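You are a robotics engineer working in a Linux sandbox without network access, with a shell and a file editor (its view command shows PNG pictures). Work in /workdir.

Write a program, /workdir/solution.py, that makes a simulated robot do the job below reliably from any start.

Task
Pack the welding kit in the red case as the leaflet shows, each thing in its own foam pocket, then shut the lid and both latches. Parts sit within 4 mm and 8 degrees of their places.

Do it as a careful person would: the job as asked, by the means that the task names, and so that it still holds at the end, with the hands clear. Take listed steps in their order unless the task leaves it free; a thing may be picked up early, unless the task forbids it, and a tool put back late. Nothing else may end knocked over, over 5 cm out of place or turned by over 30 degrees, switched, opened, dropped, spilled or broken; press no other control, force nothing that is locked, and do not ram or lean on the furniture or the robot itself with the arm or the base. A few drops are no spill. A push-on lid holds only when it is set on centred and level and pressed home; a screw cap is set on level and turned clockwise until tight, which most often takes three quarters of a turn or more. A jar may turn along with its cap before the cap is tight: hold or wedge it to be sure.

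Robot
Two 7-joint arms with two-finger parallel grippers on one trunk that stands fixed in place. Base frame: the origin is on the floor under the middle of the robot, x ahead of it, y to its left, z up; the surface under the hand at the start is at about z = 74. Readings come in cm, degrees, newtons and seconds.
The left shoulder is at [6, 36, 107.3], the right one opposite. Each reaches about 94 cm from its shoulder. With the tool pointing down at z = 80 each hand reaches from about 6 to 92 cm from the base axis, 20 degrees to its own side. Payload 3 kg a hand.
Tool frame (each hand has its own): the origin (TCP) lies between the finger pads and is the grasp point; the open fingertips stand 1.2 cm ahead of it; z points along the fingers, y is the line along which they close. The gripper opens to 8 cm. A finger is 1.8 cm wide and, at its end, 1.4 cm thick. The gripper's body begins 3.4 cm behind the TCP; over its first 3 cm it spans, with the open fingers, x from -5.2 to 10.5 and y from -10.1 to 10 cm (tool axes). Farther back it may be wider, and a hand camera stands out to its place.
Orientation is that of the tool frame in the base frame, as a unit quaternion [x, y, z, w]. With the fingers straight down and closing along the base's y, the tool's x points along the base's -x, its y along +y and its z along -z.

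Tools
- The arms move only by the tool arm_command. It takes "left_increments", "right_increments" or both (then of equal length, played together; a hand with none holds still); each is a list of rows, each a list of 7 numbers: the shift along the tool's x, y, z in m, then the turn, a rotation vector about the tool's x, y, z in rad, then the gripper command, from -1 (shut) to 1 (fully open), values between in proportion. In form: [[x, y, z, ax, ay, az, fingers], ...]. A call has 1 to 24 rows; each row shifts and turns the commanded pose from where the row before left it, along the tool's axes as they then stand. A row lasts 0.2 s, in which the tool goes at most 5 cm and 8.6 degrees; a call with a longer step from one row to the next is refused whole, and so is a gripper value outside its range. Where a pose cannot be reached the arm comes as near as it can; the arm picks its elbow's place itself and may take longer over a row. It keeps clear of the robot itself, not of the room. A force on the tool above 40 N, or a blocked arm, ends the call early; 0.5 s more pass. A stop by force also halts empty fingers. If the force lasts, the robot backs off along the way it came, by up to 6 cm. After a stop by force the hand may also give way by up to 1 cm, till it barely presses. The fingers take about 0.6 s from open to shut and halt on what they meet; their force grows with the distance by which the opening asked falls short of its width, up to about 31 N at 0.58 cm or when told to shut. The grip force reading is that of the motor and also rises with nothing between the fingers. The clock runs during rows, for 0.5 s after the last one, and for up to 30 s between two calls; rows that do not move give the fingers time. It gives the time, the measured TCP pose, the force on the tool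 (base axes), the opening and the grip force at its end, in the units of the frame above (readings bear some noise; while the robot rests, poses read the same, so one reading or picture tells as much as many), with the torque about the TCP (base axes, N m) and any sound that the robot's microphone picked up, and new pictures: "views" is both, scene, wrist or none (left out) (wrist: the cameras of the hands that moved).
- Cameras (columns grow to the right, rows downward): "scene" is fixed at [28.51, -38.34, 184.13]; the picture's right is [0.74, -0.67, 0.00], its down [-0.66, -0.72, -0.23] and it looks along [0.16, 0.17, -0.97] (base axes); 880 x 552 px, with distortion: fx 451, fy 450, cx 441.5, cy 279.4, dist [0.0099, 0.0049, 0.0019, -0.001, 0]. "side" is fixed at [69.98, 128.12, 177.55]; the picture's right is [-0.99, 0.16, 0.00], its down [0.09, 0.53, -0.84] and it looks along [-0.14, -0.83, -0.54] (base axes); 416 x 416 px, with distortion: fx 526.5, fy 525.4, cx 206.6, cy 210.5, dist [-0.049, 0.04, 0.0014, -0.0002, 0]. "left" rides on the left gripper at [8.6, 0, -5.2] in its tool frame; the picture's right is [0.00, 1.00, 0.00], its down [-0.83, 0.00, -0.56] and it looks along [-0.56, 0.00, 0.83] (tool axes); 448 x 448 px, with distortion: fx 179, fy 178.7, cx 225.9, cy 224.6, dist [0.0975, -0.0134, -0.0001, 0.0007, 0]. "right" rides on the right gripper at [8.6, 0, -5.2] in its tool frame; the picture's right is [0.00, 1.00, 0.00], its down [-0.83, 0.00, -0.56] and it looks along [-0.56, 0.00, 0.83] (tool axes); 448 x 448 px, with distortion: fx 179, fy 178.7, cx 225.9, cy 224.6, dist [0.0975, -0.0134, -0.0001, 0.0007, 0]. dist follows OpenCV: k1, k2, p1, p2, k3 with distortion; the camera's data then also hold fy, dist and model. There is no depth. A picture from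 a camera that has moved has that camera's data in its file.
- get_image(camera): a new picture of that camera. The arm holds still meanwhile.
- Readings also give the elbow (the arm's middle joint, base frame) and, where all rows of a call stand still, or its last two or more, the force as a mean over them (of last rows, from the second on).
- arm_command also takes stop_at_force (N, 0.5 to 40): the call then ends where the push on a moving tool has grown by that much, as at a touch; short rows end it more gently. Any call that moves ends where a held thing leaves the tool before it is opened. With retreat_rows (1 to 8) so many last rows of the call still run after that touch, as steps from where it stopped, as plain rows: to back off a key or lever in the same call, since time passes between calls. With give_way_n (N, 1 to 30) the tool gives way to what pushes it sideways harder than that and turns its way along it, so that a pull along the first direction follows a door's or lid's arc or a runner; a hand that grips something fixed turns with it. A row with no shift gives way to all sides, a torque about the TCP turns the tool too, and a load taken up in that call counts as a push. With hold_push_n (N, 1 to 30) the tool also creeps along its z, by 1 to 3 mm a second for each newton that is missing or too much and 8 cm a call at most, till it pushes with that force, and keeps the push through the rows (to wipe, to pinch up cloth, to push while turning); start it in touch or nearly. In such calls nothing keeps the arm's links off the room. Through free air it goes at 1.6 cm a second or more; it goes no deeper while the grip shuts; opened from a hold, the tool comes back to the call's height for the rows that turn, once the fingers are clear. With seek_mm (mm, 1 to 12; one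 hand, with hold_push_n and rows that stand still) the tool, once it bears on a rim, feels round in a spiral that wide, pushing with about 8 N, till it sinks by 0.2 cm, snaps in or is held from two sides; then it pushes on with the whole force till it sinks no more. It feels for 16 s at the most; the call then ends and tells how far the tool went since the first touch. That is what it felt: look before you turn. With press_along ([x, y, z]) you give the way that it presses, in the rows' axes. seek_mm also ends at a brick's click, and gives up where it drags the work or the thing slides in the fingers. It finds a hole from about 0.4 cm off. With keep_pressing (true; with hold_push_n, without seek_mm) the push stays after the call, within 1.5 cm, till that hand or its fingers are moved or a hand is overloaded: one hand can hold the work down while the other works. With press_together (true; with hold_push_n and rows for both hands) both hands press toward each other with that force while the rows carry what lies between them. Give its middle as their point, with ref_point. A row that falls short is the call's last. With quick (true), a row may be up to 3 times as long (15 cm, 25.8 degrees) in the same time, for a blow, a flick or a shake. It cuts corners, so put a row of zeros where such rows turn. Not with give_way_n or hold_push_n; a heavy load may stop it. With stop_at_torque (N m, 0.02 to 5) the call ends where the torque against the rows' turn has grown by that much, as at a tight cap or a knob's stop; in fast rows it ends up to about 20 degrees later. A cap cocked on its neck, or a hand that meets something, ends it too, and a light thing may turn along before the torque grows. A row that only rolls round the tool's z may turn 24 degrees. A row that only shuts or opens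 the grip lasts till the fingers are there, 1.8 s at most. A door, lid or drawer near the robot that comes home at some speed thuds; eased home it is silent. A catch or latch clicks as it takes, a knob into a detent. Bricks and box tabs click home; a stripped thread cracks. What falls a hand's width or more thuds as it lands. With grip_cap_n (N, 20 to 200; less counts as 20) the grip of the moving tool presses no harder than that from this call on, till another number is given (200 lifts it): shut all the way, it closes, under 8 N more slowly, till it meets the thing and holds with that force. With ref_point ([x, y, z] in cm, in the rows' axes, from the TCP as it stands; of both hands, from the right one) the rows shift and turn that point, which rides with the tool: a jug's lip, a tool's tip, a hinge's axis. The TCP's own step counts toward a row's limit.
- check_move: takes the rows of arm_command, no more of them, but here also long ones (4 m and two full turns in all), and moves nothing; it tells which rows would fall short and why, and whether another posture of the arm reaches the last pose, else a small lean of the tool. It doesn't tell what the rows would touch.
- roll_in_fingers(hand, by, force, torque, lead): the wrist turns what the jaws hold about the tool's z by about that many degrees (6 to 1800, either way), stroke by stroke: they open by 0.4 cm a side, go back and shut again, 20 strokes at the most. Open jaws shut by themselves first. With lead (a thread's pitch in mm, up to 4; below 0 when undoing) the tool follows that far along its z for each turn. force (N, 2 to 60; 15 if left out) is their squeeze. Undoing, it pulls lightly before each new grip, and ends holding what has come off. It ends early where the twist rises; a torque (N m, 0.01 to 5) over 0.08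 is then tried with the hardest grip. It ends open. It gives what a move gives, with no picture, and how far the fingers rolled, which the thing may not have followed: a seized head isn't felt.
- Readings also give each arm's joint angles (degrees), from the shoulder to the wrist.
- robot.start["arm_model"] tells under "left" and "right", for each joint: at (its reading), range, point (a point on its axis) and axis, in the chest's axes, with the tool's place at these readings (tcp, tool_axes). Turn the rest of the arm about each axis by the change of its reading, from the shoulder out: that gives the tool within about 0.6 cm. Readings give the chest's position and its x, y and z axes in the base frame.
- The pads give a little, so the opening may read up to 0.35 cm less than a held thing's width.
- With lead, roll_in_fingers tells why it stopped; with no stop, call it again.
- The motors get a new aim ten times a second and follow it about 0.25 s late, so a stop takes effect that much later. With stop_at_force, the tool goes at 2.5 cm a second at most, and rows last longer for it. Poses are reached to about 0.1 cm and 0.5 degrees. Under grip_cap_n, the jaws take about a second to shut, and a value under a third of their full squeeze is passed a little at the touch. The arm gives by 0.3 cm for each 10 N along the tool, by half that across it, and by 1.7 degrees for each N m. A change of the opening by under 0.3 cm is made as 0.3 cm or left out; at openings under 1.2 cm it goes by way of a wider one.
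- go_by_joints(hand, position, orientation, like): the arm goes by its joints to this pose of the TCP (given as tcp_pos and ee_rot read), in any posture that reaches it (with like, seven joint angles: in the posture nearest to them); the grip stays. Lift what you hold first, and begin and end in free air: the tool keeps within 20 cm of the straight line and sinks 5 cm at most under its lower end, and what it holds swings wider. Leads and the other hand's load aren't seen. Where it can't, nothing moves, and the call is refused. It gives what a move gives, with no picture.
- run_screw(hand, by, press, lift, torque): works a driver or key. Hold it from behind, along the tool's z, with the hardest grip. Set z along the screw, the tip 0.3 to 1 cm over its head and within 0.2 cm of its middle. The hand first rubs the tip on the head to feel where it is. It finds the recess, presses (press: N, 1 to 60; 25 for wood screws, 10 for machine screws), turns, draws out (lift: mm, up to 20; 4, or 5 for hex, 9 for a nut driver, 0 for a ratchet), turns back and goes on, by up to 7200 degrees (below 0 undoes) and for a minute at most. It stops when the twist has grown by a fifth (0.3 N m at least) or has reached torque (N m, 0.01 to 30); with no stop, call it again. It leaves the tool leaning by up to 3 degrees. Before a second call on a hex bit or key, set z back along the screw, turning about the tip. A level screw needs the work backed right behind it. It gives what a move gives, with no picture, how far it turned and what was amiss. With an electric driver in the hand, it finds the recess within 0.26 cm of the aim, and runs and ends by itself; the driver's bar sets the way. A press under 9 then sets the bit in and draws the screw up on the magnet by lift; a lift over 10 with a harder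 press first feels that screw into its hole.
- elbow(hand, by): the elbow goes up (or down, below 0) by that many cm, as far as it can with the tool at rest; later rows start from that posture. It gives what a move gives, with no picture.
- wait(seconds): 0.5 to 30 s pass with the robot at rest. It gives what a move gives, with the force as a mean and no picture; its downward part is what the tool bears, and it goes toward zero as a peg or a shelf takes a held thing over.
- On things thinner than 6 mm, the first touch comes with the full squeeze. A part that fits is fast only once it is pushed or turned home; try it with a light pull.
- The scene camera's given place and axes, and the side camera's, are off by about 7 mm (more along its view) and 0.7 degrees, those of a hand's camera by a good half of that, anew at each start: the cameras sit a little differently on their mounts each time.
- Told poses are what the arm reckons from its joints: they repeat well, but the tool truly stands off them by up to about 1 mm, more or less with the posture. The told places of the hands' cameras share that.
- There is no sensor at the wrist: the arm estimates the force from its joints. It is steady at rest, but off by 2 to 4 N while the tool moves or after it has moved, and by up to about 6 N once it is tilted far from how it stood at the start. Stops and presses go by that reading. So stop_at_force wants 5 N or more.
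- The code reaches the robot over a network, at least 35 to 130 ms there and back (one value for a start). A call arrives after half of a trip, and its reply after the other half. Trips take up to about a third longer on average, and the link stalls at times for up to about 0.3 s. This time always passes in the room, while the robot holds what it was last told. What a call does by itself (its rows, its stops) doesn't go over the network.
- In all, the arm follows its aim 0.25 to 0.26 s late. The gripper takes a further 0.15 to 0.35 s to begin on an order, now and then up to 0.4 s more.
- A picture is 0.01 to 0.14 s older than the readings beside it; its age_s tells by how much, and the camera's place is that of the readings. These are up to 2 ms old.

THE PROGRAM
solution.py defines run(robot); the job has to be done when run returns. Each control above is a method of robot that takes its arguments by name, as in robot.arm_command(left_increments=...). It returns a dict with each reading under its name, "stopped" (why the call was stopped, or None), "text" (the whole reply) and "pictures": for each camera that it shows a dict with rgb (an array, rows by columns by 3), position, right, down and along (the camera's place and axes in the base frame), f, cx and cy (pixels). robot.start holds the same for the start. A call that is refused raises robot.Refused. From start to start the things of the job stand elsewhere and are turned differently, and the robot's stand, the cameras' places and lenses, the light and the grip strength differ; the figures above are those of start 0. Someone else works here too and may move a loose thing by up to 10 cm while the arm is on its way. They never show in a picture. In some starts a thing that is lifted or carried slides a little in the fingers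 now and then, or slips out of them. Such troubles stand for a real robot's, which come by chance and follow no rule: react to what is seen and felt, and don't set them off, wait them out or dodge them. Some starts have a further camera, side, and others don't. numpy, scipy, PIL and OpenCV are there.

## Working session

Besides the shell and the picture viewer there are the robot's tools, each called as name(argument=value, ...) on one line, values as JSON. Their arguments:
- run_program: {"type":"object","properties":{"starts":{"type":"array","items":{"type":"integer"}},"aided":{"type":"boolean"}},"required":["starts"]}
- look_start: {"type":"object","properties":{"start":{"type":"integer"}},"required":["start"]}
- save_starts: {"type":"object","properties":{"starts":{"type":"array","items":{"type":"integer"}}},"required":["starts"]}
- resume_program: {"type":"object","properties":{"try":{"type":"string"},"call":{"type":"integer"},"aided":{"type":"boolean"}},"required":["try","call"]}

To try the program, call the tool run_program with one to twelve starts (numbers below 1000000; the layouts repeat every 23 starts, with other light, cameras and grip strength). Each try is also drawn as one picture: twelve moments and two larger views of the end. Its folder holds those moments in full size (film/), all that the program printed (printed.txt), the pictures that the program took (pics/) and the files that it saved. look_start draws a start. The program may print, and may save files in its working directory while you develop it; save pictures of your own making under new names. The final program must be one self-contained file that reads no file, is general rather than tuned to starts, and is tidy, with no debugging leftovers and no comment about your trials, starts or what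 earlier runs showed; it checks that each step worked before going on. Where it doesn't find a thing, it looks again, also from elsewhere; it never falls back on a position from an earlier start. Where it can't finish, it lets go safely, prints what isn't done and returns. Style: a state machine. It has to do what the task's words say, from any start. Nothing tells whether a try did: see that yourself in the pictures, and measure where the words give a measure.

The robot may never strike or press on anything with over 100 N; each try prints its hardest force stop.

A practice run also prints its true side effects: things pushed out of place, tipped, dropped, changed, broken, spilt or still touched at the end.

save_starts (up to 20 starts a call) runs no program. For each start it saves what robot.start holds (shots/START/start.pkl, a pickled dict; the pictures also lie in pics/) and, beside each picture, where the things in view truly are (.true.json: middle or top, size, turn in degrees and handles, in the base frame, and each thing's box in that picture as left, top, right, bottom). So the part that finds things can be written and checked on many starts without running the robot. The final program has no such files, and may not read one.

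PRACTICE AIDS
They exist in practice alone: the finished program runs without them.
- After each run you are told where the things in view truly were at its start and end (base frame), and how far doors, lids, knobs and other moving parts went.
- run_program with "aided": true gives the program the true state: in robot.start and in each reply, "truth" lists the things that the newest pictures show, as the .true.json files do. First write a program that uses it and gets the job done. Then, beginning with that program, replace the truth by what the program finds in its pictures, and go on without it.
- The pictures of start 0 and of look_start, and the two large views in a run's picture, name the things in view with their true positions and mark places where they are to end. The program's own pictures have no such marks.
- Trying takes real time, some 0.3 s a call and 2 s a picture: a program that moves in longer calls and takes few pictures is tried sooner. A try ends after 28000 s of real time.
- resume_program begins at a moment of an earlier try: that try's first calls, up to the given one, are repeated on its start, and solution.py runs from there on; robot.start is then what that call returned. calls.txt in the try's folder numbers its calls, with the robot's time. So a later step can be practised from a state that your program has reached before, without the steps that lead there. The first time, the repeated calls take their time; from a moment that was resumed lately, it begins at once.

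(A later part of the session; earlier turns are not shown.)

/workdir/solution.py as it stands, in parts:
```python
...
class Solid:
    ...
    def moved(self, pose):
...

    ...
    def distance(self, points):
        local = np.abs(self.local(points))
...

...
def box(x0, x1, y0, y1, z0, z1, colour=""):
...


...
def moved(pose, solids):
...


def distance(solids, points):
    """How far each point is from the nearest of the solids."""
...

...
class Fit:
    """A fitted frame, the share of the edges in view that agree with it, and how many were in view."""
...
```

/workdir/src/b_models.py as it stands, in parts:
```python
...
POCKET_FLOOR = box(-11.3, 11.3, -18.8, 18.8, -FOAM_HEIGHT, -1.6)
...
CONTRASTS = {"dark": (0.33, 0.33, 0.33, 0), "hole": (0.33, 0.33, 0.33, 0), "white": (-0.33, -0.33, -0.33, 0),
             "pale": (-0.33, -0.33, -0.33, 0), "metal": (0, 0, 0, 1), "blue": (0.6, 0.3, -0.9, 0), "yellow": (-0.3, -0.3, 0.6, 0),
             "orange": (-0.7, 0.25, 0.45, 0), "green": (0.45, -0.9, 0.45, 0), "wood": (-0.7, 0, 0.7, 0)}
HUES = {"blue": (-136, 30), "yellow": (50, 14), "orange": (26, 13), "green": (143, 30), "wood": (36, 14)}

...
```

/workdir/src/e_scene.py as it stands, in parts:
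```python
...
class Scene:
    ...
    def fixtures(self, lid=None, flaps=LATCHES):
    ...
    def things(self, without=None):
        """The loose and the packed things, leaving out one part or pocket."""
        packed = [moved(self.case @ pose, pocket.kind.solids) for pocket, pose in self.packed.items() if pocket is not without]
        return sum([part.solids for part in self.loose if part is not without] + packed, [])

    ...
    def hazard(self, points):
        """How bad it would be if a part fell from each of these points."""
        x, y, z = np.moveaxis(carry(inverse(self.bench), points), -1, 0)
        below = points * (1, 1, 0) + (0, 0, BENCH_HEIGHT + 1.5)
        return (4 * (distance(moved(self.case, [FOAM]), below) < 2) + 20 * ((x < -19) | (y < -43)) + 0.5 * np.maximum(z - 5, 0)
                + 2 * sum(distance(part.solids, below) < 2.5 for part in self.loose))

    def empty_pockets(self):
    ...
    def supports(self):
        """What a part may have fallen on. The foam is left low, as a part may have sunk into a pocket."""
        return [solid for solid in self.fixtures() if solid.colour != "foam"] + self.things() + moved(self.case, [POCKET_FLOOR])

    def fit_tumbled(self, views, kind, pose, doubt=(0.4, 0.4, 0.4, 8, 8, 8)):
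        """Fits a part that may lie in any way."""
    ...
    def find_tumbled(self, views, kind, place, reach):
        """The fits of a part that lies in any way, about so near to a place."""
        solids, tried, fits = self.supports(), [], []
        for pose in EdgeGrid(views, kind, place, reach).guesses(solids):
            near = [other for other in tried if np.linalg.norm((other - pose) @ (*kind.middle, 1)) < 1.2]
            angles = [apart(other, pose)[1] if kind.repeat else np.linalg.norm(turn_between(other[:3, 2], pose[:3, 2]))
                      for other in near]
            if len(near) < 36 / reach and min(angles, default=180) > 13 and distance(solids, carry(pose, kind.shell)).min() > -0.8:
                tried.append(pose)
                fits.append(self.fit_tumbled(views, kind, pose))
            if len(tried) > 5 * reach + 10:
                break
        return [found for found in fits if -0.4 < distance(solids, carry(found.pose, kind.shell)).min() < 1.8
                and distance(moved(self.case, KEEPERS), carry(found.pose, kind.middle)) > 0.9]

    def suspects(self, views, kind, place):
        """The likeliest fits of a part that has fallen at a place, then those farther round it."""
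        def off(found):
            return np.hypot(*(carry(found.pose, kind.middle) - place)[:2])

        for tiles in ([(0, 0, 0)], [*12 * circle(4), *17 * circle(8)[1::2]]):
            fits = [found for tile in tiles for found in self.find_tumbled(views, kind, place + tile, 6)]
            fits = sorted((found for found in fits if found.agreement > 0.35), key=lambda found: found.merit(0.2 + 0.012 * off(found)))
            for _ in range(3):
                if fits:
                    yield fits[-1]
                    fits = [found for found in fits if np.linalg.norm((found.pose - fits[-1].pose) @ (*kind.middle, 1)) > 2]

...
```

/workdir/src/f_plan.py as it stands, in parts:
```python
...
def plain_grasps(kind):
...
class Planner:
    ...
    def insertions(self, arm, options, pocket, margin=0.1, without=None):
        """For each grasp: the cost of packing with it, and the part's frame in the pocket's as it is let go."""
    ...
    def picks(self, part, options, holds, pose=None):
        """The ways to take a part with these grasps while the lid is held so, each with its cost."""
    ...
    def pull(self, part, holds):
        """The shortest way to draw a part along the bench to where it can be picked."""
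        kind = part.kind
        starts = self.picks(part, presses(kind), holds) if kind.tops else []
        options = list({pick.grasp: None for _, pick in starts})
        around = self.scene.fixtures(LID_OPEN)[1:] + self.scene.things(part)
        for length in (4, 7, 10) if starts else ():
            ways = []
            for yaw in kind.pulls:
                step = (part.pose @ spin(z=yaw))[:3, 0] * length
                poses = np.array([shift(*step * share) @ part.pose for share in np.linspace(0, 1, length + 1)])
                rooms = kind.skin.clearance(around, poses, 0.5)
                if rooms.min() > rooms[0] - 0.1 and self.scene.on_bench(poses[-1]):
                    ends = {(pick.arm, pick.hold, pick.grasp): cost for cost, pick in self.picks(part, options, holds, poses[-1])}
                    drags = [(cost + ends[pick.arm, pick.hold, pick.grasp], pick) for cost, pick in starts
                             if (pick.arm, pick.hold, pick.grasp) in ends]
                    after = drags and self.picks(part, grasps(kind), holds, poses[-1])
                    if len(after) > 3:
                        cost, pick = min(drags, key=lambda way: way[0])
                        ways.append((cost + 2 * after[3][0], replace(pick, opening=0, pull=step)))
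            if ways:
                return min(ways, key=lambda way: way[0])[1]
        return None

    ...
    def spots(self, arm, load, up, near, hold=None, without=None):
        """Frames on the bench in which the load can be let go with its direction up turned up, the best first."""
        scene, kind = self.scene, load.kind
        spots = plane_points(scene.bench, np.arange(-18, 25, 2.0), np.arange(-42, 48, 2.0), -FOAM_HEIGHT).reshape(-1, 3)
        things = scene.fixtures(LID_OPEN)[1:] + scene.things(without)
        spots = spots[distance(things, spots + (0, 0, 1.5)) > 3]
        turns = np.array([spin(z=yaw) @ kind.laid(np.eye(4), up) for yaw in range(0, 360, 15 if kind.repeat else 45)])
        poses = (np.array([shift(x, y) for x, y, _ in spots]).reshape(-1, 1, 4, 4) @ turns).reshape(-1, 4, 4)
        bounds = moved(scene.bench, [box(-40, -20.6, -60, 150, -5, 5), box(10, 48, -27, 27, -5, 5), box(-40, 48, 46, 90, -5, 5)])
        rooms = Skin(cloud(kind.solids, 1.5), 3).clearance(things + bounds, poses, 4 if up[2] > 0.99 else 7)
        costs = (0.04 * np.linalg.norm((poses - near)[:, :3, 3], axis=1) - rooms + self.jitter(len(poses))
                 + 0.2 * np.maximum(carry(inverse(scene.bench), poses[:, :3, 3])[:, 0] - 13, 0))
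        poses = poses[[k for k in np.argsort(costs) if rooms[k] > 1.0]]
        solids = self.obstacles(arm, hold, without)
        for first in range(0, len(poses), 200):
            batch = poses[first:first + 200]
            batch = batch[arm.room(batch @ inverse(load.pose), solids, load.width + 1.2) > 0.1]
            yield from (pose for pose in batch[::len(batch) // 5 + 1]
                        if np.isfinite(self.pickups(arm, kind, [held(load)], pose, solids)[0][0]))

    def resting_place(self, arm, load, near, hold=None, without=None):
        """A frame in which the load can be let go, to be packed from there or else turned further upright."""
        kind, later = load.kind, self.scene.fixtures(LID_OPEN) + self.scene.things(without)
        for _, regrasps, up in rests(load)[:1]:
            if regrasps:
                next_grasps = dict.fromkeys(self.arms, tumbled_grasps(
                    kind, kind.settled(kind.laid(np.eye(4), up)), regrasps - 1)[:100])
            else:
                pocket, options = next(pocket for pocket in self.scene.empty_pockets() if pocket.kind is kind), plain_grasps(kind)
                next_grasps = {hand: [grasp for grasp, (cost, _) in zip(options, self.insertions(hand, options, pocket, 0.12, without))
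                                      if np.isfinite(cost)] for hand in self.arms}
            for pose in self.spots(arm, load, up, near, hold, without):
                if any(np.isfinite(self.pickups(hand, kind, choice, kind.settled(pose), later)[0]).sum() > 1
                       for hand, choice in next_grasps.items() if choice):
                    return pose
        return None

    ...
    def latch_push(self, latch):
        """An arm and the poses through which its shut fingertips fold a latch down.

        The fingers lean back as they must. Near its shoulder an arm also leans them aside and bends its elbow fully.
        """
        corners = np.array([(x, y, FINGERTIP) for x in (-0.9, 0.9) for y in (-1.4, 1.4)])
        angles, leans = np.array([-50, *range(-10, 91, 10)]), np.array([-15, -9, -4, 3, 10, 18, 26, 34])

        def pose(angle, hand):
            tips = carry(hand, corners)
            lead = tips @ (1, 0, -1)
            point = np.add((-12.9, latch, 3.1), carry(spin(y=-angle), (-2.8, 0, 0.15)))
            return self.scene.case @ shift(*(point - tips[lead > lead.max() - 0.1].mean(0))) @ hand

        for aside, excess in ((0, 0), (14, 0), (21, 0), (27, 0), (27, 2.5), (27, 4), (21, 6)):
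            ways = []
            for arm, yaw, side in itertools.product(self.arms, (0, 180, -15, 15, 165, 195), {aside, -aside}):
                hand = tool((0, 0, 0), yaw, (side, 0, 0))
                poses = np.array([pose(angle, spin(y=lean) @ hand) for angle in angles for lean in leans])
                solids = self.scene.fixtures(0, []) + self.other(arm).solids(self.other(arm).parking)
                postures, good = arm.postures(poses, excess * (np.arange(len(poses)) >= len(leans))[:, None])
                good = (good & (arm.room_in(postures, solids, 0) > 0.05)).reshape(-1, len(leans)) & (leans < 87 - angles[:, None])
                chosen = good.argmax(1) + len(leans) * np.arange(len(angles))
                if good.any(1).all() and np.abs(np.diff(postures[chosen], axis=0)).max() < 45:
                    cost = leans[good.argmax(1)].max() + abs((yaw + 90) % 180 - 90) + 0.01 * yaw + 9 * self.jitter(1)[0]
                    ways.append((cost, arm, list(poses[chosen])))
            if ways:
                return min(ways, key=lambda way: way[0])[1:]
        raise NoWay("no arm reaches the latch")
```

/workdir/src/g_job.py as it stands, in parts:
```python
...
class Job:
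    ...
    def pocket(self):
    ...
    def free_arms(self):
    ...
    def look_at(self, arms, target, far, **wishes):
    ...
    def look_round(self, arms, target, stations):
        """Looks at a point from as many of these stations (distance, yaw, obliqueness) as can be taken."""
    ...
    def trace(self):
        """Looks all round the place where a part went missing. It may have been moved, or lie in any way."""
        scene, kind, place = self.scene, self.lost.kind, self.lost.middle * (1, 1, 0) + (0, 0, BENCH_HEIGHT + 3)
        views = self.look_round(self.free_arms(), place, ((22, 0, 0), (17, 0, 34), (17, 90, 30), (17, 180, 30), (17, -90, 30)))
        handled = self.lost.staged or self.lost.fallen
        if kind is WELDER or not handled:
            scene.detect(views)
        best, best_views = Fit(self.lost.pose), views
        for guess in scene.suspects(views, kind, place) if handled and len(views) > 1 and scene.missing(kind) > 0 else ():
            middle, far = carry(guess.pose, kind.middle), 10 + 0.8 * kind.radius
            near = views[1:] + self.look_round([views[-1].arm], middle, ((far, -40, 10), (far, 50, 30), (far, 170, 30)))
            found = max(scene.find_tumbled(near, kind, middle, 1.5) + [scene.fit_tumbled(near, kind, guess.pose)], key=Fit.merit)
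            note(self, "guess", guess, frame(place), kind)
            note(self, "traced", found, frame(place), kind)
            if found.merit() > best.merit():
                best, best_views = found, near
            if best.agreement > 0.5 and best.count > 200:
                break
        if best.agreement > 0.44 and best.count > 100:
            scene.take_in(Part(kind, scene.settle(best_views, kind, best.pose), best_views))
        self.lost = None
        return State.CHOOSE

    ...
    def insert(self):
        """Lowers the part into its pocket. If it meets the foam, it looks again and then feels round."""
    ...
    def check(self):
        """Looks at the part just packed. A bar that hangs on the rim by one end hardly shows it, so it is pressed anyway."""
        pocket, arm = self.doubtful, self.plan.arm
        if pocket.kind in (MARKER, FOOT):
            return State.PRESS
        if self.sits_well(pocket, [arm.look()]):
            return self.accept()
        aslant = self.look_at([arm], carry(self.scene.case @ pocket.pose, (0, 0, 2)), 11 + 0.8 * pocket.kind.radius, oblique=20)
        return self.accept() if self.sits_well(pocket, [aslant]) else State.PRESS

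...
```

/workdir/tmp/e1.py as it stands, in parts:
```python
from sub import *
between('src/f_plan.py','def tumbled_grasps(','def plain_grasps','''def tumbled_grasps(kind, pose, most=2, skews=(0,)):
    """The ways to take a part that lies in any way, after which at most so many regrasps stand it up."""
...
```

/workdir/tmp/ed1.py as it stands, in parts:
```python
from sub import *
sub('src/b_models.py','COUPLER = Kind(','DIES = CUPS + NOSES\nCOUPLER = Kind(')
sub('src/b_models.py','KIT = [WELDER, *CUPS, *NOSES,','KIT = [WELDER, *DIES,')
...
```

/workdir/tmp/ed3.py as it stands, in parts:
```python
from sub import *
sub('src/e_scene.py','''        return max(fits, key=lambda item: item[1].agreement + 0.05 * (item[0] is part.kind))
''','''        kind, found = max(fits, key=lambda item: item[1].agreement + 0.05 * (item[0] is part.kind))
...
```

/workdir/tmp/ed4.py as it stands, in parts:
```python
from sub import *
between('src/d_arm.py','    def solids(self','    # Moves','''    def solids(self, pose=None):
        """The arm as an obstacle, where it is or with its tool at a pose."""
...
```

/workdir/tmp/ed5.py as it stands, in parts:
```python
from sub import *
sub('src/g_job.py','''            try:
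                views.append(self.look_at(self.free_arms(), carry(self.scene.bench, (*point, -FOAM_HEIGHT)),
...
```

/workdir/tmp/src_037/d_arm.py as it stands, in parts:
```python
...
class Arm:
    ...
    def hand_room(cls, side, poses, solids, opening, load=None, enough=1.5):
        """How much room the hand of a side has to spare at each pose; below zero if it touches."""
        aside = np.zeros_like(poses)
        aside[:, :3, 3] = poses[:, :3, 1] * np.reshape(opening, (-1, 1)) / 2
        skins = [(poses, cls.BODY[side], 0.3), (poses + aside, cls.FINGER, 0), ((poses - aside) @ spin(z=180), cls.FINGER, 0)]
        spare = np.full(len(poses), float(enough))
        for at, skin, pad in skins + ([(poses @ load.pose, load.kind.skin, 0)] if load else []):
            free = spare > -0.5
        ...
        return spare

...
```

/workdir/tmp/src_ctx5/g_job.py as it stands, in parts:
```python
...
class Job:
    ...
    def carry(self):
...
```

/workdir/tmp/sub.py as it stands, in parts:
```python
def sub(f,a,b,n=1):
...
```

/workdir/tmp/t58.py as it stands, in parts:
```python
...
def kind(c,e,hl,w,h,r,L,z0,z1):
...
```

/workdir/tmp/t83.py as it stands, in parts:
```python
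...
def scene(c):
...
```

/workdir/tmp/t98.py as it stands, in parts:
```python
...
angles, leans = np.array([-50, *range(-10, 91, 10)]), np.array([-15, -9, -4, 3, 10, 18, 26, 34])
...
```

```bash
cd /workdir; python - <<'E'
import sys; sys.path.insert(0,'tmp')
from sub import sub
sub('src/b_models.py','''"metal": (0, 0, 0, 1), "blue": (0.6, 0.3, -0.9, 0), "yellow": (-0.3, -0.3, 0.6, 0),
             "orange": (-0.7, 0.25, 0.45, 0), "green": (0.45, -0.9, 0.45, 0), "wood": (-0.7, 0, 0.7, 0)}''',
'''"metal": (0, 0, 0, 1), "blue": (0.6, 0.3, -0.9, 0),
             "yellow": (-0.3, -0.3, 0.6, 0), "orange": (-0.7, 0.25, 0.45, 0), "green": (0.45, -0.9, 0.45, 0),
             "wood": (-0.7, 0, 0.7, 0)}''')
sub('src/d_arm.py','(poses + aside, cls.FINGER, 0), ((poses','(poses + aside, cls.FINGER, 0),\n                 ((poses')
sub('src/e_scene.py','pocket.kind.solids) for pocket, pose in self.packed.items() if pocket is not without]','pocket.kind.solids)\n                  for pocket, pose in self.packed.items() if pocket is not without]')
sub('src/e_scene.py',''' + 0.5 * np.maximum(z - 5, 0)
                + 2 * sum(''','''
                + 0.5 * np.maximum(z - 5, 0) + 2 * sum(''')
sub('src/e_scene.py','''        return [solid for solid in self.fixtures() if solid.colour != "foam"] + self.things() + moved(self.case, [POCKET_FLOOR])''',
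'''        fixtures = [solid for solid in self.fixtures() if solid.colour != "foam"]
        return fixtures + self.things() + moved(self.case, [POCKET_FLOOR])''')
sub('src/e_scene.py','''            if len(near) < 36 / reach and min(angles, default=180) > 13 and distance(''','''            fresh = len(near) < 36 / reach and min(angles, default=180) > 13
            if fresh and distance(''')
sub('src/e_scene.py','found.agreement > 0.35), key=','found.agreement > 0.35),\n                          key=')
sub('src/f_plan.py','pick.grasp): cost for cost, pick in self.picks(part, options','pick.grasp): cost\n                            for cost, pick in self.picks(part, options')
sub('src/f_plan.py','box(10, 48, -27, 27, -5, 5), box(','box(10, 48, -27, 27, -5, 5),\n                                     box(')
sub('src/f_plan.py','''                pocket, options = next(pocket for pocket in self.scene.empty_pockets() if pocket.kind is kind), plain_grasps(kind)
                next_grasps = {hand: [grasp for grasp, (cost, _) in zip(options, self.insertions(hand, options, pocket, 0.12, without))
                                      if np.isfinite(cost)] for hand in self.arms}
''','''                pocket = next(pocket for pocket in self.scene.empty_pockets() if pocket.kind is kind)
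                options = plain_grasps(kind)
                packings = {hand: self.insertions(hand, options, pocket, 0.12, without) for hand in self.arms}
                next_grasps = {hand: [grasp for grasp, (cost, _) in zip(options, packings[hand]) if np.isfinite(cost)]
                               for hand in self.arms}
''')
sub('src/f_plan.py','''.reshape(-1, len(leans)) & (leans < 87 - angles[:, None])''','''.reshape(-1, len(leans))
                good &= leans < 87 - angles[:, None]''')
sub('src/g_job.py','''        views = self.look_round(self.free_arms(), place, ((22, 0, 0), (17, 0, 34), (17, 90, 30), (17, 180, 30), (17, -90, 30)))''',
'''        stations = (22, 0, 0), (17, 0, 34), (17, 90, 30), (17, 180, 30), (17, -90, 30)
        views = self.look_round(self.free_arms(), place, stations)''')
sub('src/g_job.py','''            found = max(scene.find_tumbled(near, kind, middle, 1.5) + [scene.fit_tumbled(near, kind, guess.pose)], key=Fit.merit)''',
'''            fits = scene.find_tumbled(near, kind, middle, 1.5) + [scene.fit_tumbled(near, kind, guess.pose)]
            found = max(fits, key=Fit.merit)''')
sub('src/g_job.py','''        aslant = self.look_at([arm], carry(self.scene.case @ pocket.pose, (0, 0, 2)), 11 + 0.8 * pocket.kind.radius, oblique=20)''',
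'''        middle = carry(self.scene.case @ pocket.pose, (0, 0, 2))
        aslant = self.look_at([arm], middle, 11 + 0.8 * pocket.kind.radius, oblique=20)''')
E
./build.sh dev/debug.py; cd tmp; time bash allfake.sh 13 7 2>&1 | tail -6; cd ..; ./final.sh; python -c "import solution"; rm -rf tmp/src_039; cp -r src tmp/src_039; cp solution.py tmp/clean_039.py; wc solution.py
```

```text
      !! out of reach right [ 10.  33.  12. 121.  38.   5. 117.]
      !! out of reach right [  -4.   30.   22.  127.    4.   -3. -206.]
      !! out of reach right [ 16.  20.   5. 125.  37.  15. 134.]
      !! out of reach right [  4.  31.   8. 123.  34.  12. 118.]
      !! out of reach right [ 37.  -0.  -0. 171.   0.   9.  36.]
L7 t1746 cpu155 swings277 lid5 set4 The kit is packed, the lid shut and both latches closed.
  2521  15499 129712 solution.py
real	2m38.408s
user	4m26.308s
sys	0m9.470s
```

run_program(starts=[184,187,189,191,193,195,197,198,199,201,203,204], aided=false)

```text
start 184: the program ran to its end; ended at 1636 s after 810 calls; force stops 0; side effects: none; picture: runs/039_start184/film.png
truly, at the start (base frame, cm): finished welder with tied flex middle [44.7, -55.5, 76.9], turned 179.0 degrees; small cup die middle [54.6, 12.8, 75.5], turned -18.0 degrees; small nose die middle [27.8, 17.7, 75.7], turned 135.0 degrees; medium cup die middle [68.0, 7.4, 75.6], turned 143.0 degrees; medium nose die middle [30.3, 6.5, 75.8], turned 162.0 degrees; large cup die middle [65.6, 23.5, 75.7], turned -96.0 degrees; large nose die middle [37.2, 8.1, 75.9], turned -159.0 degrees; die bolt middle [28.9, -8.3, 75.6], turned -85.0 degrees; die bolt middle [32.8, 21.6, 75.6], turned -173.0 degrees; die bolt middle [49.8, 12.8, 75.6], turned 63.0 degrees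; white trial coupler middle [46.3, 22.7, 75.7], turned -27.0 degrees; white trial coupler middle [49.1, 6.4, 75.7], turned -142.0 degrees; blue stand foot middle [58.5, 5.4, 75.1], turned -30.0 degrees; blue stand foot middle [62.9, -3.8, 75.1], turned -110.0 degrees; yellow tape measure middle [31.0, -43.3, 75.3], turned -111.0 degrees; pipe marker middle [51.0, -45.2, 74.7], turned 112.0 degrees
truly, at the end (base frame, cm): finished welder with tied flex middle [52.1, -15.7, 77.5], turned -90.0 degrees; small cup die middle [43.3, -3.3, 76.1], turned 42.0 degrees; small nose die middle [37.9, -3.3, 76.3], turned 141.0 degrees; medium cup die middle [43.4, -8.6, 76.2], turned -127.0 degrees; medium nose die middle [38.0, -8.7, 76.4], turned 162.0 degrees; large cup die middle [43.4, -14.7, 76.3], turned -126.0 degrees; large nose die middle [37.9, -14.7, 76.5], turned -158.0 degrees; die bolt middle [48.7, -34.2, 76.2], turned -132.0 degrees; die bolt middle [48.6, -31.8, 76.2], turned -128.0 degrees; die bolt middle [48.6, -36.3, 76.2], turned -27.0 degrees; white trial coupler middle [49.6, -3.2, 76.3], turned 33.0 degrees; white trial coupler middle [49.5, -6.9, 76.3], turned 128.0 degrees; blue stand foot middle [37.7, -27.4, 76.3], turned -90.0 degrees; blue stand foot middle [44.6, -27.4, 76.3], turned -90.0 degrees; yellow tape measure middle [54.2, -34.1, 76.3], turned -92.0 degrees; pipe marker middle [41.0, -20.0, 76.2], turned -90.0 degrees
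SET_DOWN: the tape measure has slipped out of the fingers
INSERT: the key has slipped out of the fingers
PICK: the key has slipped out of the fingers
The kit is packed, the lid shut and both latches closed.

start 187: the program ran to its end; ended at 1875 s after 913 calls; force stops 0; side effects: none; picture: runs/039_start187/film.png
truly, at the start (base frame, cm): finished welder with tied flex middle [52.7, -43.5, 76.9], turned 179.0 degrees; small cup die middle [46.9, 14.0, 75.5], turned 14.0 degrees; small nose die middle [66.7, 33.5, 75.7], turned 105.0 degrees; medium cup die middle [74.8, 11.7, 75.6], turned 4.0 degrees; medium nose die middle [42.6, 22.8, 75.8], turned 168.0 degrees; large cup die middle [53.3, 23.4, 75.7], turned -93.0 degrees; large nose die middle [38.7, -4.2, 75.9], turned 127.0 degrees; die bolt middle [48.0, 24.0, 75.6], turned -86.0 degrees; die bolt middle [64.1, 15.0, 75.6], turned 23.0 degrees; die bolt middle [49.8, 42.1, 75.6], turned 146.0 degrees; white trial coupler middle [80.8, 17.1, 75.7], turned -172.0 degrees; white trial coupler middle [73.9, 24.9, 75.7], turned -43.0 degrees; blue stand foot middle [84.6, -3.8, 75.1], turned -74.0 degrees; blue stand foot middle [46.8, 35.2, 75.1], turned -163.0 degrees; yellow tape measure middle [84.0, -22.6, 75.3], turned -50.0 degrees; pipe marker middle [51.2, -34.5, 74.7], turned -96.0 degrees
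truly, at the end (base frame, cm): finished welder with tied flex middle [62.1, -5.7, 77.5], turned -90.0 degrees; small cup die middle [53.3, 6.7, 76.1], turned -90.0 degrees; small nose die middle [47.9, 6.6, 76.3], turned 105.0 degrees; medium cup die middle [53.3, 1.4, 76.2], turned 41.0 degrees; medium nose die middle [47.9, 1.3, 76.4], turned 168.0 degrees; large cup die middle [53.3, -4.7, 76.3], turned -63.0 degrees; large nose die middle [47.9, -4.7, 76.5], turned 127.0 degrees; die bolt middle [58.8, -21.8, 76.2], turned -86.0 degrees; die bolt middle [58.9, -26.2, 76.2], turned 114.0 degrees; die bolt middle [58.7, -24.1, 76.2], turned 82.0 degrees; white trial coupler middle [59.6, 3.1, 76.3], turned 53.0 degrees; white trial coupler middle [59.4, 6.9, 76.3], turned -133.0 degrees; blue stand foot middle [54.7, -17.3, 76.3], turned 90.0 degrees; blue stand foot middle [47.9, -17.4, 76.3], turned 90.0 degrees; yellow tape measure middle [64.3, -24.0, 76.3], turned -89.0 degrees; pipe marker middle [51.0, -10.0, 76.2], turned -90.0 degrees
SET_DOWN: the medium cup die has slipped out of the fingers
The kit is packed, the lid shut and both latches closed.

start 189: the program ran to its end; ended at 1510 s after 780 calls; force stops 0; side effects: none; picture: runs/039_start189/film.png
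truly, at the start (base frame, cm): finished welder with tied flex middle [42.9, -43.0, 76.9], turned 180.0 degrees; small cup die middle [28.3, 4.0, 75.5], turned -32.0 degrees; small nose die middle [35.2, 16.5, 75.7], turned -155.0 degrees; medium cup die middle [52.2, 24.0, 75.6], turned 24.0 degrees; medium nose die middle [53.9, 17.0, 75.8], turned 155.0 degrees; large cup die middle [39.7, 23.1, 75.7], turned -109.0 degrees; large nose die middle [68.6, 26.1, 75.9], turned 161.0 degrees; die bolt middle [30.6, 28.1, 75.6], turned -33.0 degrees; die bolt middle [36.9, 37.6, 75.6], turned -172.0 degrees; die bolt middle [30.5, 19.5, 75.6], turned 98.0 degrees; white trial coupler middle [61.8, 24.0, 75.7], turned 60.0 degrees; white trial coupler middle [42.5, 13.7, 75.7], turned -9.0 degrees; blue stand foot middle [65.9, 8.5, 75.1], turned -6.0 degrees; blue stand foot middle [49.2, 30.3, 75.1], turned -162.0 degrees; yellow tape measure middle [30.3, -33.3, 75.3], turned 71.0 degrees; pipe marker middle [73.0, -18.2, 74.7], turned -145.0 degrees
truly, at the end (base frame, cm): finished welder with tied flex middle [52.1, -5.7, 77.5], turned -90.0 degrees; small cup die middle [43.4, 6.7, 76.1], turned 27.0 degrees; small nose die middle [38.0, 6.7, 76.3], turned -155.0 degrees; medium cup die middle [43.4, 1.4, 76.2], turned -6.0 degrees; medium nose die middle [38.0, 1.4, 76.4], turned 156.0 degrees; large cup die middle [43.4, -4.7, 76.3], turned -139.0 degrees; large nose die middle [38.0, -4.7, 76.5], turned 161.0 degrees; die bolt middle [48.7, -21.7, 76.2], turned -47.0 degrees; die bolt middle [48.7, -24.1, 76.2], turned 127.0 degrees; die bolt middle [48.7, -26.3, 76.2], turned 159.0 degrees; white trial coupler middle [49.6, 6.9, 76.3], turned -29.0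 degrees; white trial coupler middle [49.6, 3.0, 76.3], turned -54.0 degrees; blue stand foot middle [44.6, -17.3, 76.3], turned -90.0 degrees; blue stand foot middle [37.8, -17.3, 76.3], turned 90.0 degrees; yellow tape measure middle [54.2, -24.0, 76.3], turned -88.0 degrees; pipe marker middle [41.0, -10.0, 76.2], turned -90.0 degrees
The kit is packed, the lid shut and both latches closed.

start 191: the program ran to its end; ended at 2028 s after 980 calls; force stops 1, the hardest at 61 N; side effects: none; picture: runs/039_start191/film.png
truly, at the start (base frame, cm): finished welder with tied flex middle [54.2, -43.8, 76.9], turned 169.0 degrees; small cup die middle [40.2, 13.9, 75.5], turned -103.0 degrees; small nose die middle [46.9, 32.9, 75.7], turned -173.0 degrees; medium cup die middle [54.4, 29.4, 75.6], turned 123.0 degrees; medium nose die middle [49.2, 22.9, 75.8], turned -80.0 degrees; large nose die middle [50.5, 15.8, 75.9], turned -59.0 degrees; die bolt middle [30.5, 15.7, 75.6], turned -13.0 degrees; die bolt middle [57.8, 12.6, 75.6], turned 167.0 degrees; die bolt middle [41.9, 32.4, 75.6], turned 68.0 degrees; white trial coupler middle [69.9, 22.3, 75.7], turned -95.0 degrees; white trial coupler middle [30.1, 33.2, 75.7], turned 66.0 degrees; blue stand foot middle [56.7, 40.0, 75.1], turned -77.0 degrees; blue stand foot middle [59.8, 18.3, 75.1], turned 163.0 degrees; yellow tape measure middle [33.8, -38.9, 75.3], turned -141.0 degrees; pipe marker middle [81.1, -18.4, 74.7], turned -16.0 degrees; right latch of the red case middle [67.4, -20.0, 102.7], turned to 75.0 degrees (shut 0.0, open 80.0)
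truly, at the end (base frame, cm): finished welder with tied flex middle [52.3, -5.7, 77.5], turned -90.0 degrees; small cup die middle [43.6, 6.6, 76.1], turned -88.0 degrees; small nose die middle [38.1, 6.6, 76.3], turned -173.0 degrees; medium cup die middle [43.5, 1.3, 76.2], turned 93.0 degrees; medium nose die middle [38.1, 1.3, 76.4], turned -80.0 degrees; large cup die middle [43.5, -4.8, 76.3], turned -49.0 degrees; large nose die middle [38.1, -4.8, 76.5], turned -59.0 degrees; die bolt middle [48.9, -22.1, 76.2], turned -14.0 degrees; die bolt middle [48.9, -26.3, 76.2], turned 152.0 degrees; die bolt middle [49.0, -24.3, 76.3], turned 35.0 degrees; white trial coupler middle [49.8, 2.9, 76.3], turned -170.0 degrees; white trial coupler middle [49.8, 6.8, 76.3], turned -24.0 degrees; blue stand foot middle [37.9, -17.4, 76.3], turned 90.0 degrees; blue stand foot middle [44.8, -17.5, 76.3], turned -90.0 degrees; yellow tape measure middle [54.3, -24.1, 76.3], turned -91.0 degrees; pipe marker middle [41.2, -10.1, 76.2], turned -91.0 degrees
truly, parts that move: right latch of the red case turns from 0 (shut) to 80 (open) degrees: 75 at the start, 75 to 75 on the way, 75 at the end; left latch of the red case turns from 0 (shut) to 80 (open) degrees: 75 at the start, 75 to 75 on the way, 75 at the end; lid of the red case turns from 0 (shut) to 105 (open) degrees: 105 at the start, 105 to 105 on the way, 105 at the end
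PICK: the right arm did not get through (out of reach)
PICK: the stand foot has slipped out of the fingers
The kit is packed, the lid shut and both latches closed.

start 193: the program ran to its end; ended at 1622 s after 819 calls; force stops 0; side effects: none; picture: runs/039_start193/film.png
truly, at the start (base frame, cm): finished welder with tied flex middle [66.5, -50.1, 76.9], turned -5.0 degrees; small cup die middle [31.0, 11.8, 75.5], turned -10.0 degrees; small nose die middle [55.1, 15.6, 75.7], turned 11.0 degrees; medium cup die middle [45.0, 30.0, 75.6], turned -124.0 degrees; medium nose die middle [24.4, 8.4, 75.8], turned -164.0 degrees; large cup die middle [47.1, 18.5, 75.7], turned 119.0 degrees; large nose die middle [37.9, 10.7, 75.9], turned 149.0 degrees; die bolt middle [37.5, 30.8, 75.6], turned -8.0 degrees; die bolt middle [38.6, 19.1, 75.6], turned 86.0 degrees; die bolt middle [50.8, 27.1, 75.6], turned 129.0 degrees; white trial coupler middle [40.6, 23.7, 75.7], turned -74.0 degrees; white trial coupler middle [25.0, 31.6, 75.7], turned 44.0 degrees; blue stand foot middle [62.0, 30.0, 75.1], turned 105.0 degrees; blue stand foot middle [64.8, 8.5, 75.1], turned 122.0 degrees; yellow tape measure middle [34.4, -48.5, 75.3], turned 147.0 degrees; pipe marker middle [38.8, -40.1, 74.7], turned 74.0 degrees
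truly, at the end (base frame, cm): finished welder with tied flex middle [47.1, -10.6, 77.5], turned -90.0 degrees; small cup die middle [38.3, 1.7, 76.1], turned 50.0 degrees; small nose die middle [32.9, 1.7, 76.3], turned 40.0 degrees; medium cup die middle [38.3, -3.5, 76.2], turned -154.0 degrees; medium nose die middle [32.9, -3.6, 76.4], turned -139.0 degrees; large cup die middle [38.3, -9.7, 76.3], turned 112.0 degrees; large nose die middle [32.9, -9.7, 76.5], turned 148.0 degrees; die bolt middle [43.6, -29.1, 76.2], turned -68.0 degrees; die bolt middle [43.7, -26.9, 76.2], turned 86.0 degrees; die bolt middle [43.8, -31.2, 76.2], turned 55.0 degrees; white trial coupler middle [44.5, 1.8, 76.3], turned -14.0 degrees; white trial coupler middle [44.5, -1.8, 76.3], turned 134.0 degrees; blue stand foot middle [39.6, -22.4, 76.3], turned 90.0 degrees; blue stand foot middle [32.7, -22.4, 76.3], turned 90.0 degrees; yellow tape measure middle [49.1, -29.0, 76.3], turned -91.0 degrees; pipe marker middle [35.9, -15.1, 76.2], turned -90.0 degrees
INSERT: the large cup die has slipped out of the fingers
PICK: the medium nose die has slipped out of the fingers
The kit is packed, the lid shut and both latches closed.

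start 195: the program ran to its end; ended at 1473 s after 739 calls; force stops 0; side effects: none; picture: runs/039_start195/film.png
truly, at the start (base frame, cm): finished welder with tied flex middle [56.1, -54.8, 76.9], turned 178.0 degrees; small cup die middle [39.3, 0.6, 75.5], turned 139.0 degrees; small nose die middle [39.9, -12.4, 75.7], turned -118.0 degrees; medium cup die middle [41.0, 7.4, 75.6], turned 180.0 degrees; medium nose die middle [50.6, 5.9, 75.8], turned 169.0 degrees; large cup die middle [69.1, 7.4, 75.7], turned -28.0 degrees; large nose die middle [70.3, 16.5, 75.9], turned -5.0 degrees; die bolt middle [39.5, 15.9, 75.6], turned -92.0 degrees; die bolt middle [61.2, 11.7, 75.6], turned -6.0 degrees; die bolt middle [36.5, 5.8, 75.6], turned 71.0 degrees; white trial coupler middle [58.1, 7.3, 75.7], turned 99.0 degrees; white trial coupler middle [78.4, 14.3, 75.7], turned -41.0 degrees; blue stand foot middle [80.2, -7.5, 75.1], turned 22.0 degrees; blue stand foot middle [57.3, 15.2, 75.1], turned 96.0 degrees; yellow tape measure middle [42.6, -43.8, 75.3], turned -79.0 degrees; pipe marker middle [63.3, -45.3, 74.7], turned -83.0 degrees
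truly, at the end (base frame, cm): finished welder with tied flex middle [62.1, -15.6, 77.5], turned -90.0 degrees; small cup die middle [53.3, -3.2, 76.1], turned -161.0 degrees; small nose die middle [47.9, -3.2, 76.3], turned -119.0 degrees; medium cup die middle [53.4, -8.6, 76.2], turned 150.0 degrees; medium nose die middle [48.0, -8.6, 76.4], turned 169.0 degrees; large cup die middle [53.3, -14.7, 76.3], turned -28.0 degrees; large nose die middle [48.0, -14.6, 76.5], turned -5.0 degrees; die bolt middle [58.6, -34.0, 76.2], turned -137.0 degrees; die bolt middle [58.7, -36.2, 76.2], turned 83.0 degrees; die bolt middle [58.7, -31.8, 76.2], turned 72.0 degrees; white trial coupler middle [59.5, -6.9, 76.3], turned 54.0 degrees; white trial coupler middle [59.5, -3.1, 76.3], turned -132.0 degrees; blue stand foot middle [54.6, -27.3, 76.3], turned -91.0 degrees; blue stand foot middle [47.7, -27.3, 76.3], turned 90.0 degrees; yellow tape measure middle [64.1, -34.0, 76.3], turned -91.0 degrees; pipe marker middle [50.9, -20.1, 76.2], turned -90.0 degrees
The kit is packed, the lid shut and both latches closed.

start 197: the program ran to its end; ended at 1850 s after 910 calls; force stops 1, the hardest at 40 N; side effects: none; picture: runs/039_start197/film.png
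truly, at the start (base frame, cm): finished welder with tied flex middle [48.9, -65.1, 76.9], turned -177.0 degrees; small cup die middle [75.8, -10.5, 75.5], turned -20.0 degrees; small nose die middle [29.7, -26.2, 75.7], turned 5.0 degrees; medium cup die middle [32.8, -4.3, 75.6], turned -84.0 degrees; medium nose die middle [48.5, 7.7, 75.8], turned 152.0 degrees; large cup die middle [41.3, 15.8, 75.7], turned -170.0 degrees; large nose die middle [76.4, 1.0, 75.9], turned 70.0 degrees; die bolt middle [42.1, 4.8, 75.6], turned 133.0 degrees; die bolt middle [41.7, -5.5, 75.6], turned 20.0 degrees; die bolt middle [28.3, 4.8, 75.6], turned 25.0 degrees; white trial coupler middle [66.5, -6.0, 75.7], turned 158.0 degrees; white trial coupler middle [67.9, 5.3, 75.7], turned -48.0 degrees; blue stand foot middle [52.2, -1.9, 75.1], turned -131.0 degrees; blue stand foot middle [74.2, -28.1, 75.1], turned 59.0 degrees; yellow tape measure middle [42.4, -54.5, 75.3], turned -101.0 degrees; pipe marker middle [72.4, -43.7, 74.7], turned -161.0 degrees
truly, at the end (base frame, cm): finished welder with tied flex middle [52.4, -25.7, 77.5], turned -90.0 degrees; small cup die middle [43.7, -13.2, 76.1], turned 146.0 degrees; small nose die middle [38.2, -13.2, 76.3], turned 5.0 degrees; medium cup die middle [43.6, -18.5, 76.2], turned -114.0 degrees; medium nose die middle [38.2, -18.6, 76.4], turned 152.0 degrees; large cup die middle [43.6, -24.7, 76.3], turned 160.0 degrees; large nose die middle [38.1, -24.7, 76.5], turned 160.0 degrees; die bolt middle [48.9, -44.0, 76.2], turned 73.0 degrees; die bolt middle [49.0, -41.9, 76.2], turned 20.0 degrees; die bolt middle [48.9, -46.3, 76.2], turned 100.0 degrees; white trial coupler middle [49.9, -16.9, 76.3], turned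 159.0 degrees; white trial coupler middle [49.8, -13.1, 76.3], turned 12.0 degrees; blue stand foot middle [38.0, -37.4, 76.3], turned -90.0 degrees; blue stand foot middle [44.8, -37.4, 76.3], turned 90.0 degrees; yellow tape measure middle [54.3, -44.0, 76.3], turned -90.0 degrees; pipe marker middle [41.1, -30.0, 76.2], turned -90.0 degrees
The kit is packed, the lid shut and both latches closed.

start 198: the program ran to its end; ended at 2811 s after 1385 calls; force stops 1, the hardest at 40 N; side effects: none; picture: runs/039_start198/film.png
truly, at the start (base frame, cm): finished welder with tied flex middle [42.9, -43.0, 76.9], turned -180.0 degrees; small cup die middle [53.2, 34.4, 75.5], turned 162.0 degrees; small nose die middle [42.7, 21.2, 75.7], turned -29.0 degrees; medium cup die middle [51.3, 26.7, 75.6], turned 0.0 degrees; medium nose die middle [29.1, -2.1, 75.8], turned -15.0 degrees; large cup die middle [27.2, 35.9, 75.7], turned 61.0 degrees; large nose die middle [33.0, 15.2, 75.9], turned 96.0 degrees; die bolt middle [34.5, 36.4, 75.6], turned -80.0 degrees; die bolt middle [53.9, 21.4, 75.6], turned -146.0 degrees; die bolt middle [57.2, 13.6, 75.6], turned 53.0 degrees; white trial coupler middle [29.5, 28.6, 75.7], turned -88.0 degrees; white trial coupler middle [33.3, 23.5, 75.7], turned 46.0 degrees; blue stand foot middle [74.8, 7.8, 75.1], turned 130.0 degrees; blue stand foot middle [43.9, 13.4, 75.1], turned -173.0 degrees; yellow tape measure middle [32.3, -33.1, 75.3], turned 89.0 degrees; pipe marker middle [42.8, -31.4, 74.7], turned -84.0 degrees
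truly, at the end (base frame, cm): finished welder with tied flex middle [52.3, -5.8, 77.5], turned -90.0 degrees; small cup die middle [43.6, 6.5, 76.1], turned -145.0 degrees; small nose die middle [38.1, 6.6, 76.3], turned -27.0 degrees; medium cup die middle [43.5, 1.2, 76.2], turned 40.0 degrees; medium nose die middle [38.1, 1.3, 76.4], turned -15.0 degrees; large cup die middle [43.6, -4.9, 76.3], turned 31.0 degrees; large nose die middle [38.1, -4.9, 76.5], turned 57.0 degrees; die bolt middle [48.9, -22.1, 76.2], turned -80.0 degrees; die bolt middle [48.9, -24.2, 76.2], turned 154.0 degrees; die bolt middle [48.8, -26.4, 76.2], turned -43.0 degrees; white trial coupler middle [49.8, 6.7, 76.3], turned -171.0 degrees; white trial coupler middle [49.8, 2.9, 76.3], turned 76.0 degrees; blue stand foot middle [37.9, -17.5, 76.3], turned 90.0 degrees; blue stand foot middle [44.8, -17.6, 76.3], turned 90.0 degrees; yellow tape measure middle [54.4, -24.2, 76.3], turned -92.0 degrees; pipe marker middle [41.2, -10.2, 76.2], turned -91.0 degrees
PICK: the fingers closed to 0.0 cm on the stand foot
SET_DOWN: the left arm did not get through (out of reach)
SET_DOWN: the left arm did not get through (out of reach)
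INSERT: the stand foot does not go in
The kit is packed, the lid shut and both latches closed.

start 199: the program ran to its end; ended at 1785 s after 909 calls; force stops 1, the hardest at 40 N; side effects: none; picture: runs/039_start199/film.png
truly, at the start (base frame, cm): finished welder with tied flex middle [56.2, -37.4, 76.9], turned 175.0 degrees; small cup die middle [38.8, 29.2, 75.5], turned -155.0 degrees; small nose die middle [73.3, 35.1, 75.7], turned 24.0 degrees; medium cup die middle [64.0, 26.8, 75.6], turned -45.0 degrees; medium nose die middle [74.2, 19.9, 75.8], turned -83.0 degrees; large cup die middle [56.2, 18.3, 75.7], turned -59.0 degrees; large nose die middle [48.6, 14.2, 75.9], turned 0.0 degrees; die bolt middle [40.8, 36.2, 75.6], turned 144.0 degrees; die bolt middle [49.8, 41.3, 75.6], turned -102.0 degrees; die bolt middle [62.0, 34.6, 75.6], turned -129.0 degrees; white trial coupler middle [39.6, 20.2, 75.7], turned -10.0 degrees; white trial coupler middle [46.9, 35.1, 75.7], turned 171.0 degrees; blue stand foot middle [65.0, 19.1, 75.1], turned 37.0 degrees; blue stand foot middle [84.6, 4.9, 75.1], turned -80.0 degrees; yellow tape measure middle [38.9, 1.2, 75.3], turned 71.0 degrees; pipe marker middle [38.7, -14.0, 74.7], turned -12.0 degrees
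truly, at the end (base frame, cm): finished welder with tied flex middle [62.1, -5.7, 77.5], turned -90.0 degrees; small cup die middle [53.4, 6.6, 76.1], turned 145.0 degrees; small nose die middle [47.9, 6.6, 76.3], turned 23.0 degrees; medium cup die middle [53.3, 1.4, 76.2], turned -75.0 degrees; medium nose die middle [47.9, 1.4, 76.4], turned -38.0 degrees; large cup die middle [53.4, -4.7, 76.3], turned -89.0 degrees; large nose die middle [47.9, -4.7, 76.5], turned 0.0 degrees; die bolt middle [58.8, -22.0, 76.2], turned 144.0 degrees; die bolt middle [58.8, -24.1, 76.2], turned -162.0 degrees; die bolt middle [58.7, -26.4, 76.2], turned 138.0 degrees; white trial coupler middle [59.5, 6.9, 76.3], turned 43.0 degrees; white trial coupler middle [59.5, 3.1, 76.3], turned 81.0 degrees; blue stand foot middle [47.8, -17.4, 76.3], turned 90.0 degrees; blue stand foot middle [54.6, -17.4, 76.3], turned 90.0 degrees; yellow tape measure middle [64.1, -24.1, 76.3], turned -90.0 degrees; pipe marker middle [51.0, -10.1, 76.2], turned -90.0 degrees
INSERT: the stand foot has slipped out of the fingers
PICK: the key has slipped out of the fingers
The kit is packed, the lid shut and both latches closed.

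start 201: the program ran to its end; ended at 2233 s after 1152 calls; force stops 0; side effects: none; picture: runs/039_start201/film.png
truly, at the start (base frame, cm): finished welder with tied flex middle [42.9, -45.2, 76.9], turned 178.0 degrees; small cup die middle [49.6, 28.4, 75.5], turned 161.0 degrees; small nose die middle [30.6, 17.4, 75.7], turned 26.0 degrees; medium cup die middle [29.2, 6.9, 75.6], turned -107.0 degrees; medium nose die middle [30.0, 36.1, 75.8], turned -159.0 degrees; large cup die middle [56.9, 21.3, 75.7], turned 76.0 degrees; large nose die middle [48.9, 17.8, 75.9], turned 63.0 degrees; die bolt middle [64.5, 35.9, 75.6], turned -136.0 degrees; die bolt middle [73.3, 22.3, 75.6], turned 113.0 degrees; die bolt middle [28.6, 1.7, 75.6], turned -31.0 degrees; white trial coupler middle [57.7, 29.9, 75.7], turned -164.0 degrees; white trial coupler middle [37.8, 22.3, 75.7], turned 102.0 degrees; blue stand foot middle [70.9, -10.3, 75.1], turned 106.0 degrees; blue stand foot middle [69.5, 1.0, 75.1], turned -13.0 degrees; yellow tape measure middle [63.4, -21.7, 75.3], turned -159.0 degrees; pipe marker middle [49.1, -32.2, 74.7], turned 103.0 degrees
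truly, at the end (base frame, cm): finished welder with tied flex middle [52.2, -5.7, 77.5], turned -90.0 degrees; small cup die middle [43.3, 6.6, 76.1], turned -104.0 degrees; small nose die middle [37.9, 6.6, 76.3], turned 27.0 degrees; medium cup die middle [43.3, 1.3, 76.2], turned -152.0 degrees; medium nose die middle [38.0, 1.3, 76.4], turned -163.0 degrees; large cup die middle [43.5, -4.9, 76.3], turned 77.0 degrees; large nose die middle [38.0, -4.8, 76.5], turned 62.0 degrees; die bolt middle [48.9, -24.1, 76.2], turned -89.0 degrees; die bolt middle [48.9, -26.3, 76.2], turned 68.0 degrees; die bolt middle [49.0, -21.9, 76.2], turned -34.0 degrees; white trial coupler middle [49.5, 3.0, 76.3], turned 106.0 degrees; white trial coupler middle [49.6, 6.8, 76.3], turned 163.0 degrees; blue stand foot middle [44.8, -17.5, 76.3], turned -90.0 degrees; blue stand foot middle [37.9, -17.5, 76.3], turned -90.0 degrees; yellow tape measure middle [54.4, -24.1, 76.3], turned -91.0 degrees; pipe marker middle [41.1, -10.2, 76.2], turned -89.0 degrees
INSERT: the small cup die does not go in
INSERT: the small cup die does not go in
INSERT: the small cup die does not go in
INSERT: the small cup die has slipped out of the fingers
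PICK: the right arm did not get through (stopped in row 11 (right hand): the force on the tool changed by as much as was asked; the commanded pose now lies on the row's line, as far along as the tool got)
The kit is packed, the lid shut and both latches closed.

start 203: the program ran to its end; ended at 1652 s after 835 calls; force stops 0; side effects: none; picture: runs/039_start203/film.png
truly, at the start (base frame, cm): finished welder with tied flex middle [51.2, -49.4, 76.9], turned 176.0 degrees; small cup die middle [55.4, 29.3, 75.5], turned 89.0 degrees; small nose die middle [34.8, -11.0, 75.7], turned -53.0 degrees; medium cup die middle [37.5, 14.6, 75.6], turned -12.0 degrees; medium nose die middle [52.2, 22.3, 75.8], turned 30.0 degrees; large cup die middle [57.3, 12.7, 75.7], turned -78.0 degrees; large nose die middle [36.5, 29.3, 75.9], turned 80.0 degrees; die bolt middle [63.9, 14.3, 75.6], turned -82.0 degrees; die bolt middle [36.0, -6.5, 75.6], turned 91.0 degrees; die bolt middle [76.3, 10.8, 75.6], turned 38.0 degrees; white trial coupler middle [44.2, 17.5, 75.7], turned 32.0 degrees; white trial coupler middle [67.9, 7.3, 75.7], turned -154.0 degrees; blue stand foot middle [68.8, 25.6, 75.1], turned 175.0 degrees; blue stand foot middle [75.3, -4.9, 75.1], turned 0.0 degrees; yellow tape measure middle [35.9, -38.8, 75.3], turned -82.0 degrees; pipe marker middle [75.6, -25.8, 74.7], turned 6.0 degrees
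truly, at the end (base frame, cm): finished welder with tied flex middle [57.0, -10.6, 77.5], turned -90.0 degrees; small cup die middle [48.2, 1.7, 76.1], turned 147.0 degrees; small nose die middle [42.9, 1.8, 76.3], turned -54.0 degrees; medium cup die middle [48.3, -3.7, 76.2], turned -12.0 degrees; medium nose die middle [42.9, -3.6, 76.4], turned 30.0 degrees; large cup die middle [48.3, -9.7, 76.3], turned -78.0 degrees; large nose die middle [42.9, -9.7, 76.5], turned 80.0 degrees; die bolt middle [53.8, -31.2, 76.2], turned -142.0 degrees; die bolt middle [53.7, -29.0, 76.2], turned 151.0 degrees; die bolt middle [53.7, -26.9, 76.2], turned -15.0 degrees; white trial coupler middle [54.4, -1.9, 76.3], turned -43.0 degrees; white trial coupler middle [54.4, 2.0, 76.3], turned 26.0 degrees; blue stand foot middle [42.7, -22.4, 76.3], turned -90.0 degrees; blue stand foot middle [49.6, -22.3, 76.3], turned -90.0 degrees; yellow tape measure middle [59.1, -29.0, 76.3], turned -91.0 degrees; pipe marker middle [45.9, -15.1, 76.2], turned -90.0 degrees
The kit is packed, the lid shut and both latches closed.

start 204: the program ran to its end; ended at 1645 s after 827 calls; force stops 0; side effects: none; picture: runs/039_start204/film.png
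truly, at the start (base frame, cm): finished welder with tied flex middle [37.6, -69.6, 76.9], turned 180.0 degrees; small cup die middle [39.1, -9.3, 75.5], turned 16.0 degrees; small nose die middle [39.8, 11.0, 75.7], turned 77.0 degrees; medium cup die middle [62.6, -18.2, 75.6], turned 80.0 degrees; medium nose die middle [33.3, -4.0, 75.8], turned -79.0 degrees; large cup die middle [43.0, -0.8, 75.7], turned 146.0 degrees; large nose die middle [21.5, 4.3, 75.9], turned 72.0 degrees; die bolt middle [27.2, -11.1, 75.6], turned -123.0 degrees; die bolt middle [24.3, -36.0, 75.6], turned -66.0 degrees; die bolt middle [28.2, -1.3, 75.6], turned 139.0 degrees; white trial coupler middle [22.9, -15.1, 75.7], turned -114.0 degrees; white trial coupler middle [56.0, 0.7, 75.7], turned -25.0 degrees; blue stand foot middle [67.1, -3.5, 75.1], turned -113.0 degrees; blue stand foot middle [62.5, -27.5, 75.1], turned -148.0 degrees; yellow tape measure middle [23.5, -50.1, 75.3], turned 8.0 degrees; pipe marker middle [66.5, -46.4, 74.7], turned -20.0 degrees
truly, at the end (base frame, cm): finished welder with tied flex middle [47.0, -30.6, 77.5], turned -90.0 degrees; small cup die middle [38.4, -18.2, 76.1], turned -44.0 degrees; small nose die middle [32.9, -18.3, 76.3], turned 78.0 degrees; medium cup die middle [38.2, -23.5, 76.2], turned 79.0 degrees; medium nose die middle [33.0, -23.6, 76.4], turned -79.0 degrees; large cup die middle [38.3, -29.6, 76.3], turned 176.0 degrees; large nose die middle [32.9, -29.7, 76.5], turned 72.0 degrees; die bolt middle [43.6, -51.2, 76.2], turned 162.0 degrees; die bolt middle [43.6, -46.8, 76.2], turned 158.0 degrees; die bolt middle [43.8, -49.1, 76.2], turned -160.0 degrees; white trial coupler middle [44.5, -21.9, 76.3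], turned 157.0 degrees; white trial coupler middle [44.5, -18.1, 76.3], turned -114.0 degrees; blue stand foot middle [32.7, -42.3, 76.3], turned 90.0 degrees; blue stand foot middle [39.5, -42.3, 76.3], turned 90.0 degrees; yellow tape measure middle [49.1, -49.0, 76.3], turned -88.0 degrees; pipe marker middle [35.9, -35.0, 76.2], turned -90.0 degrees
The kit is packed, the lid shut and both latches closed.
```

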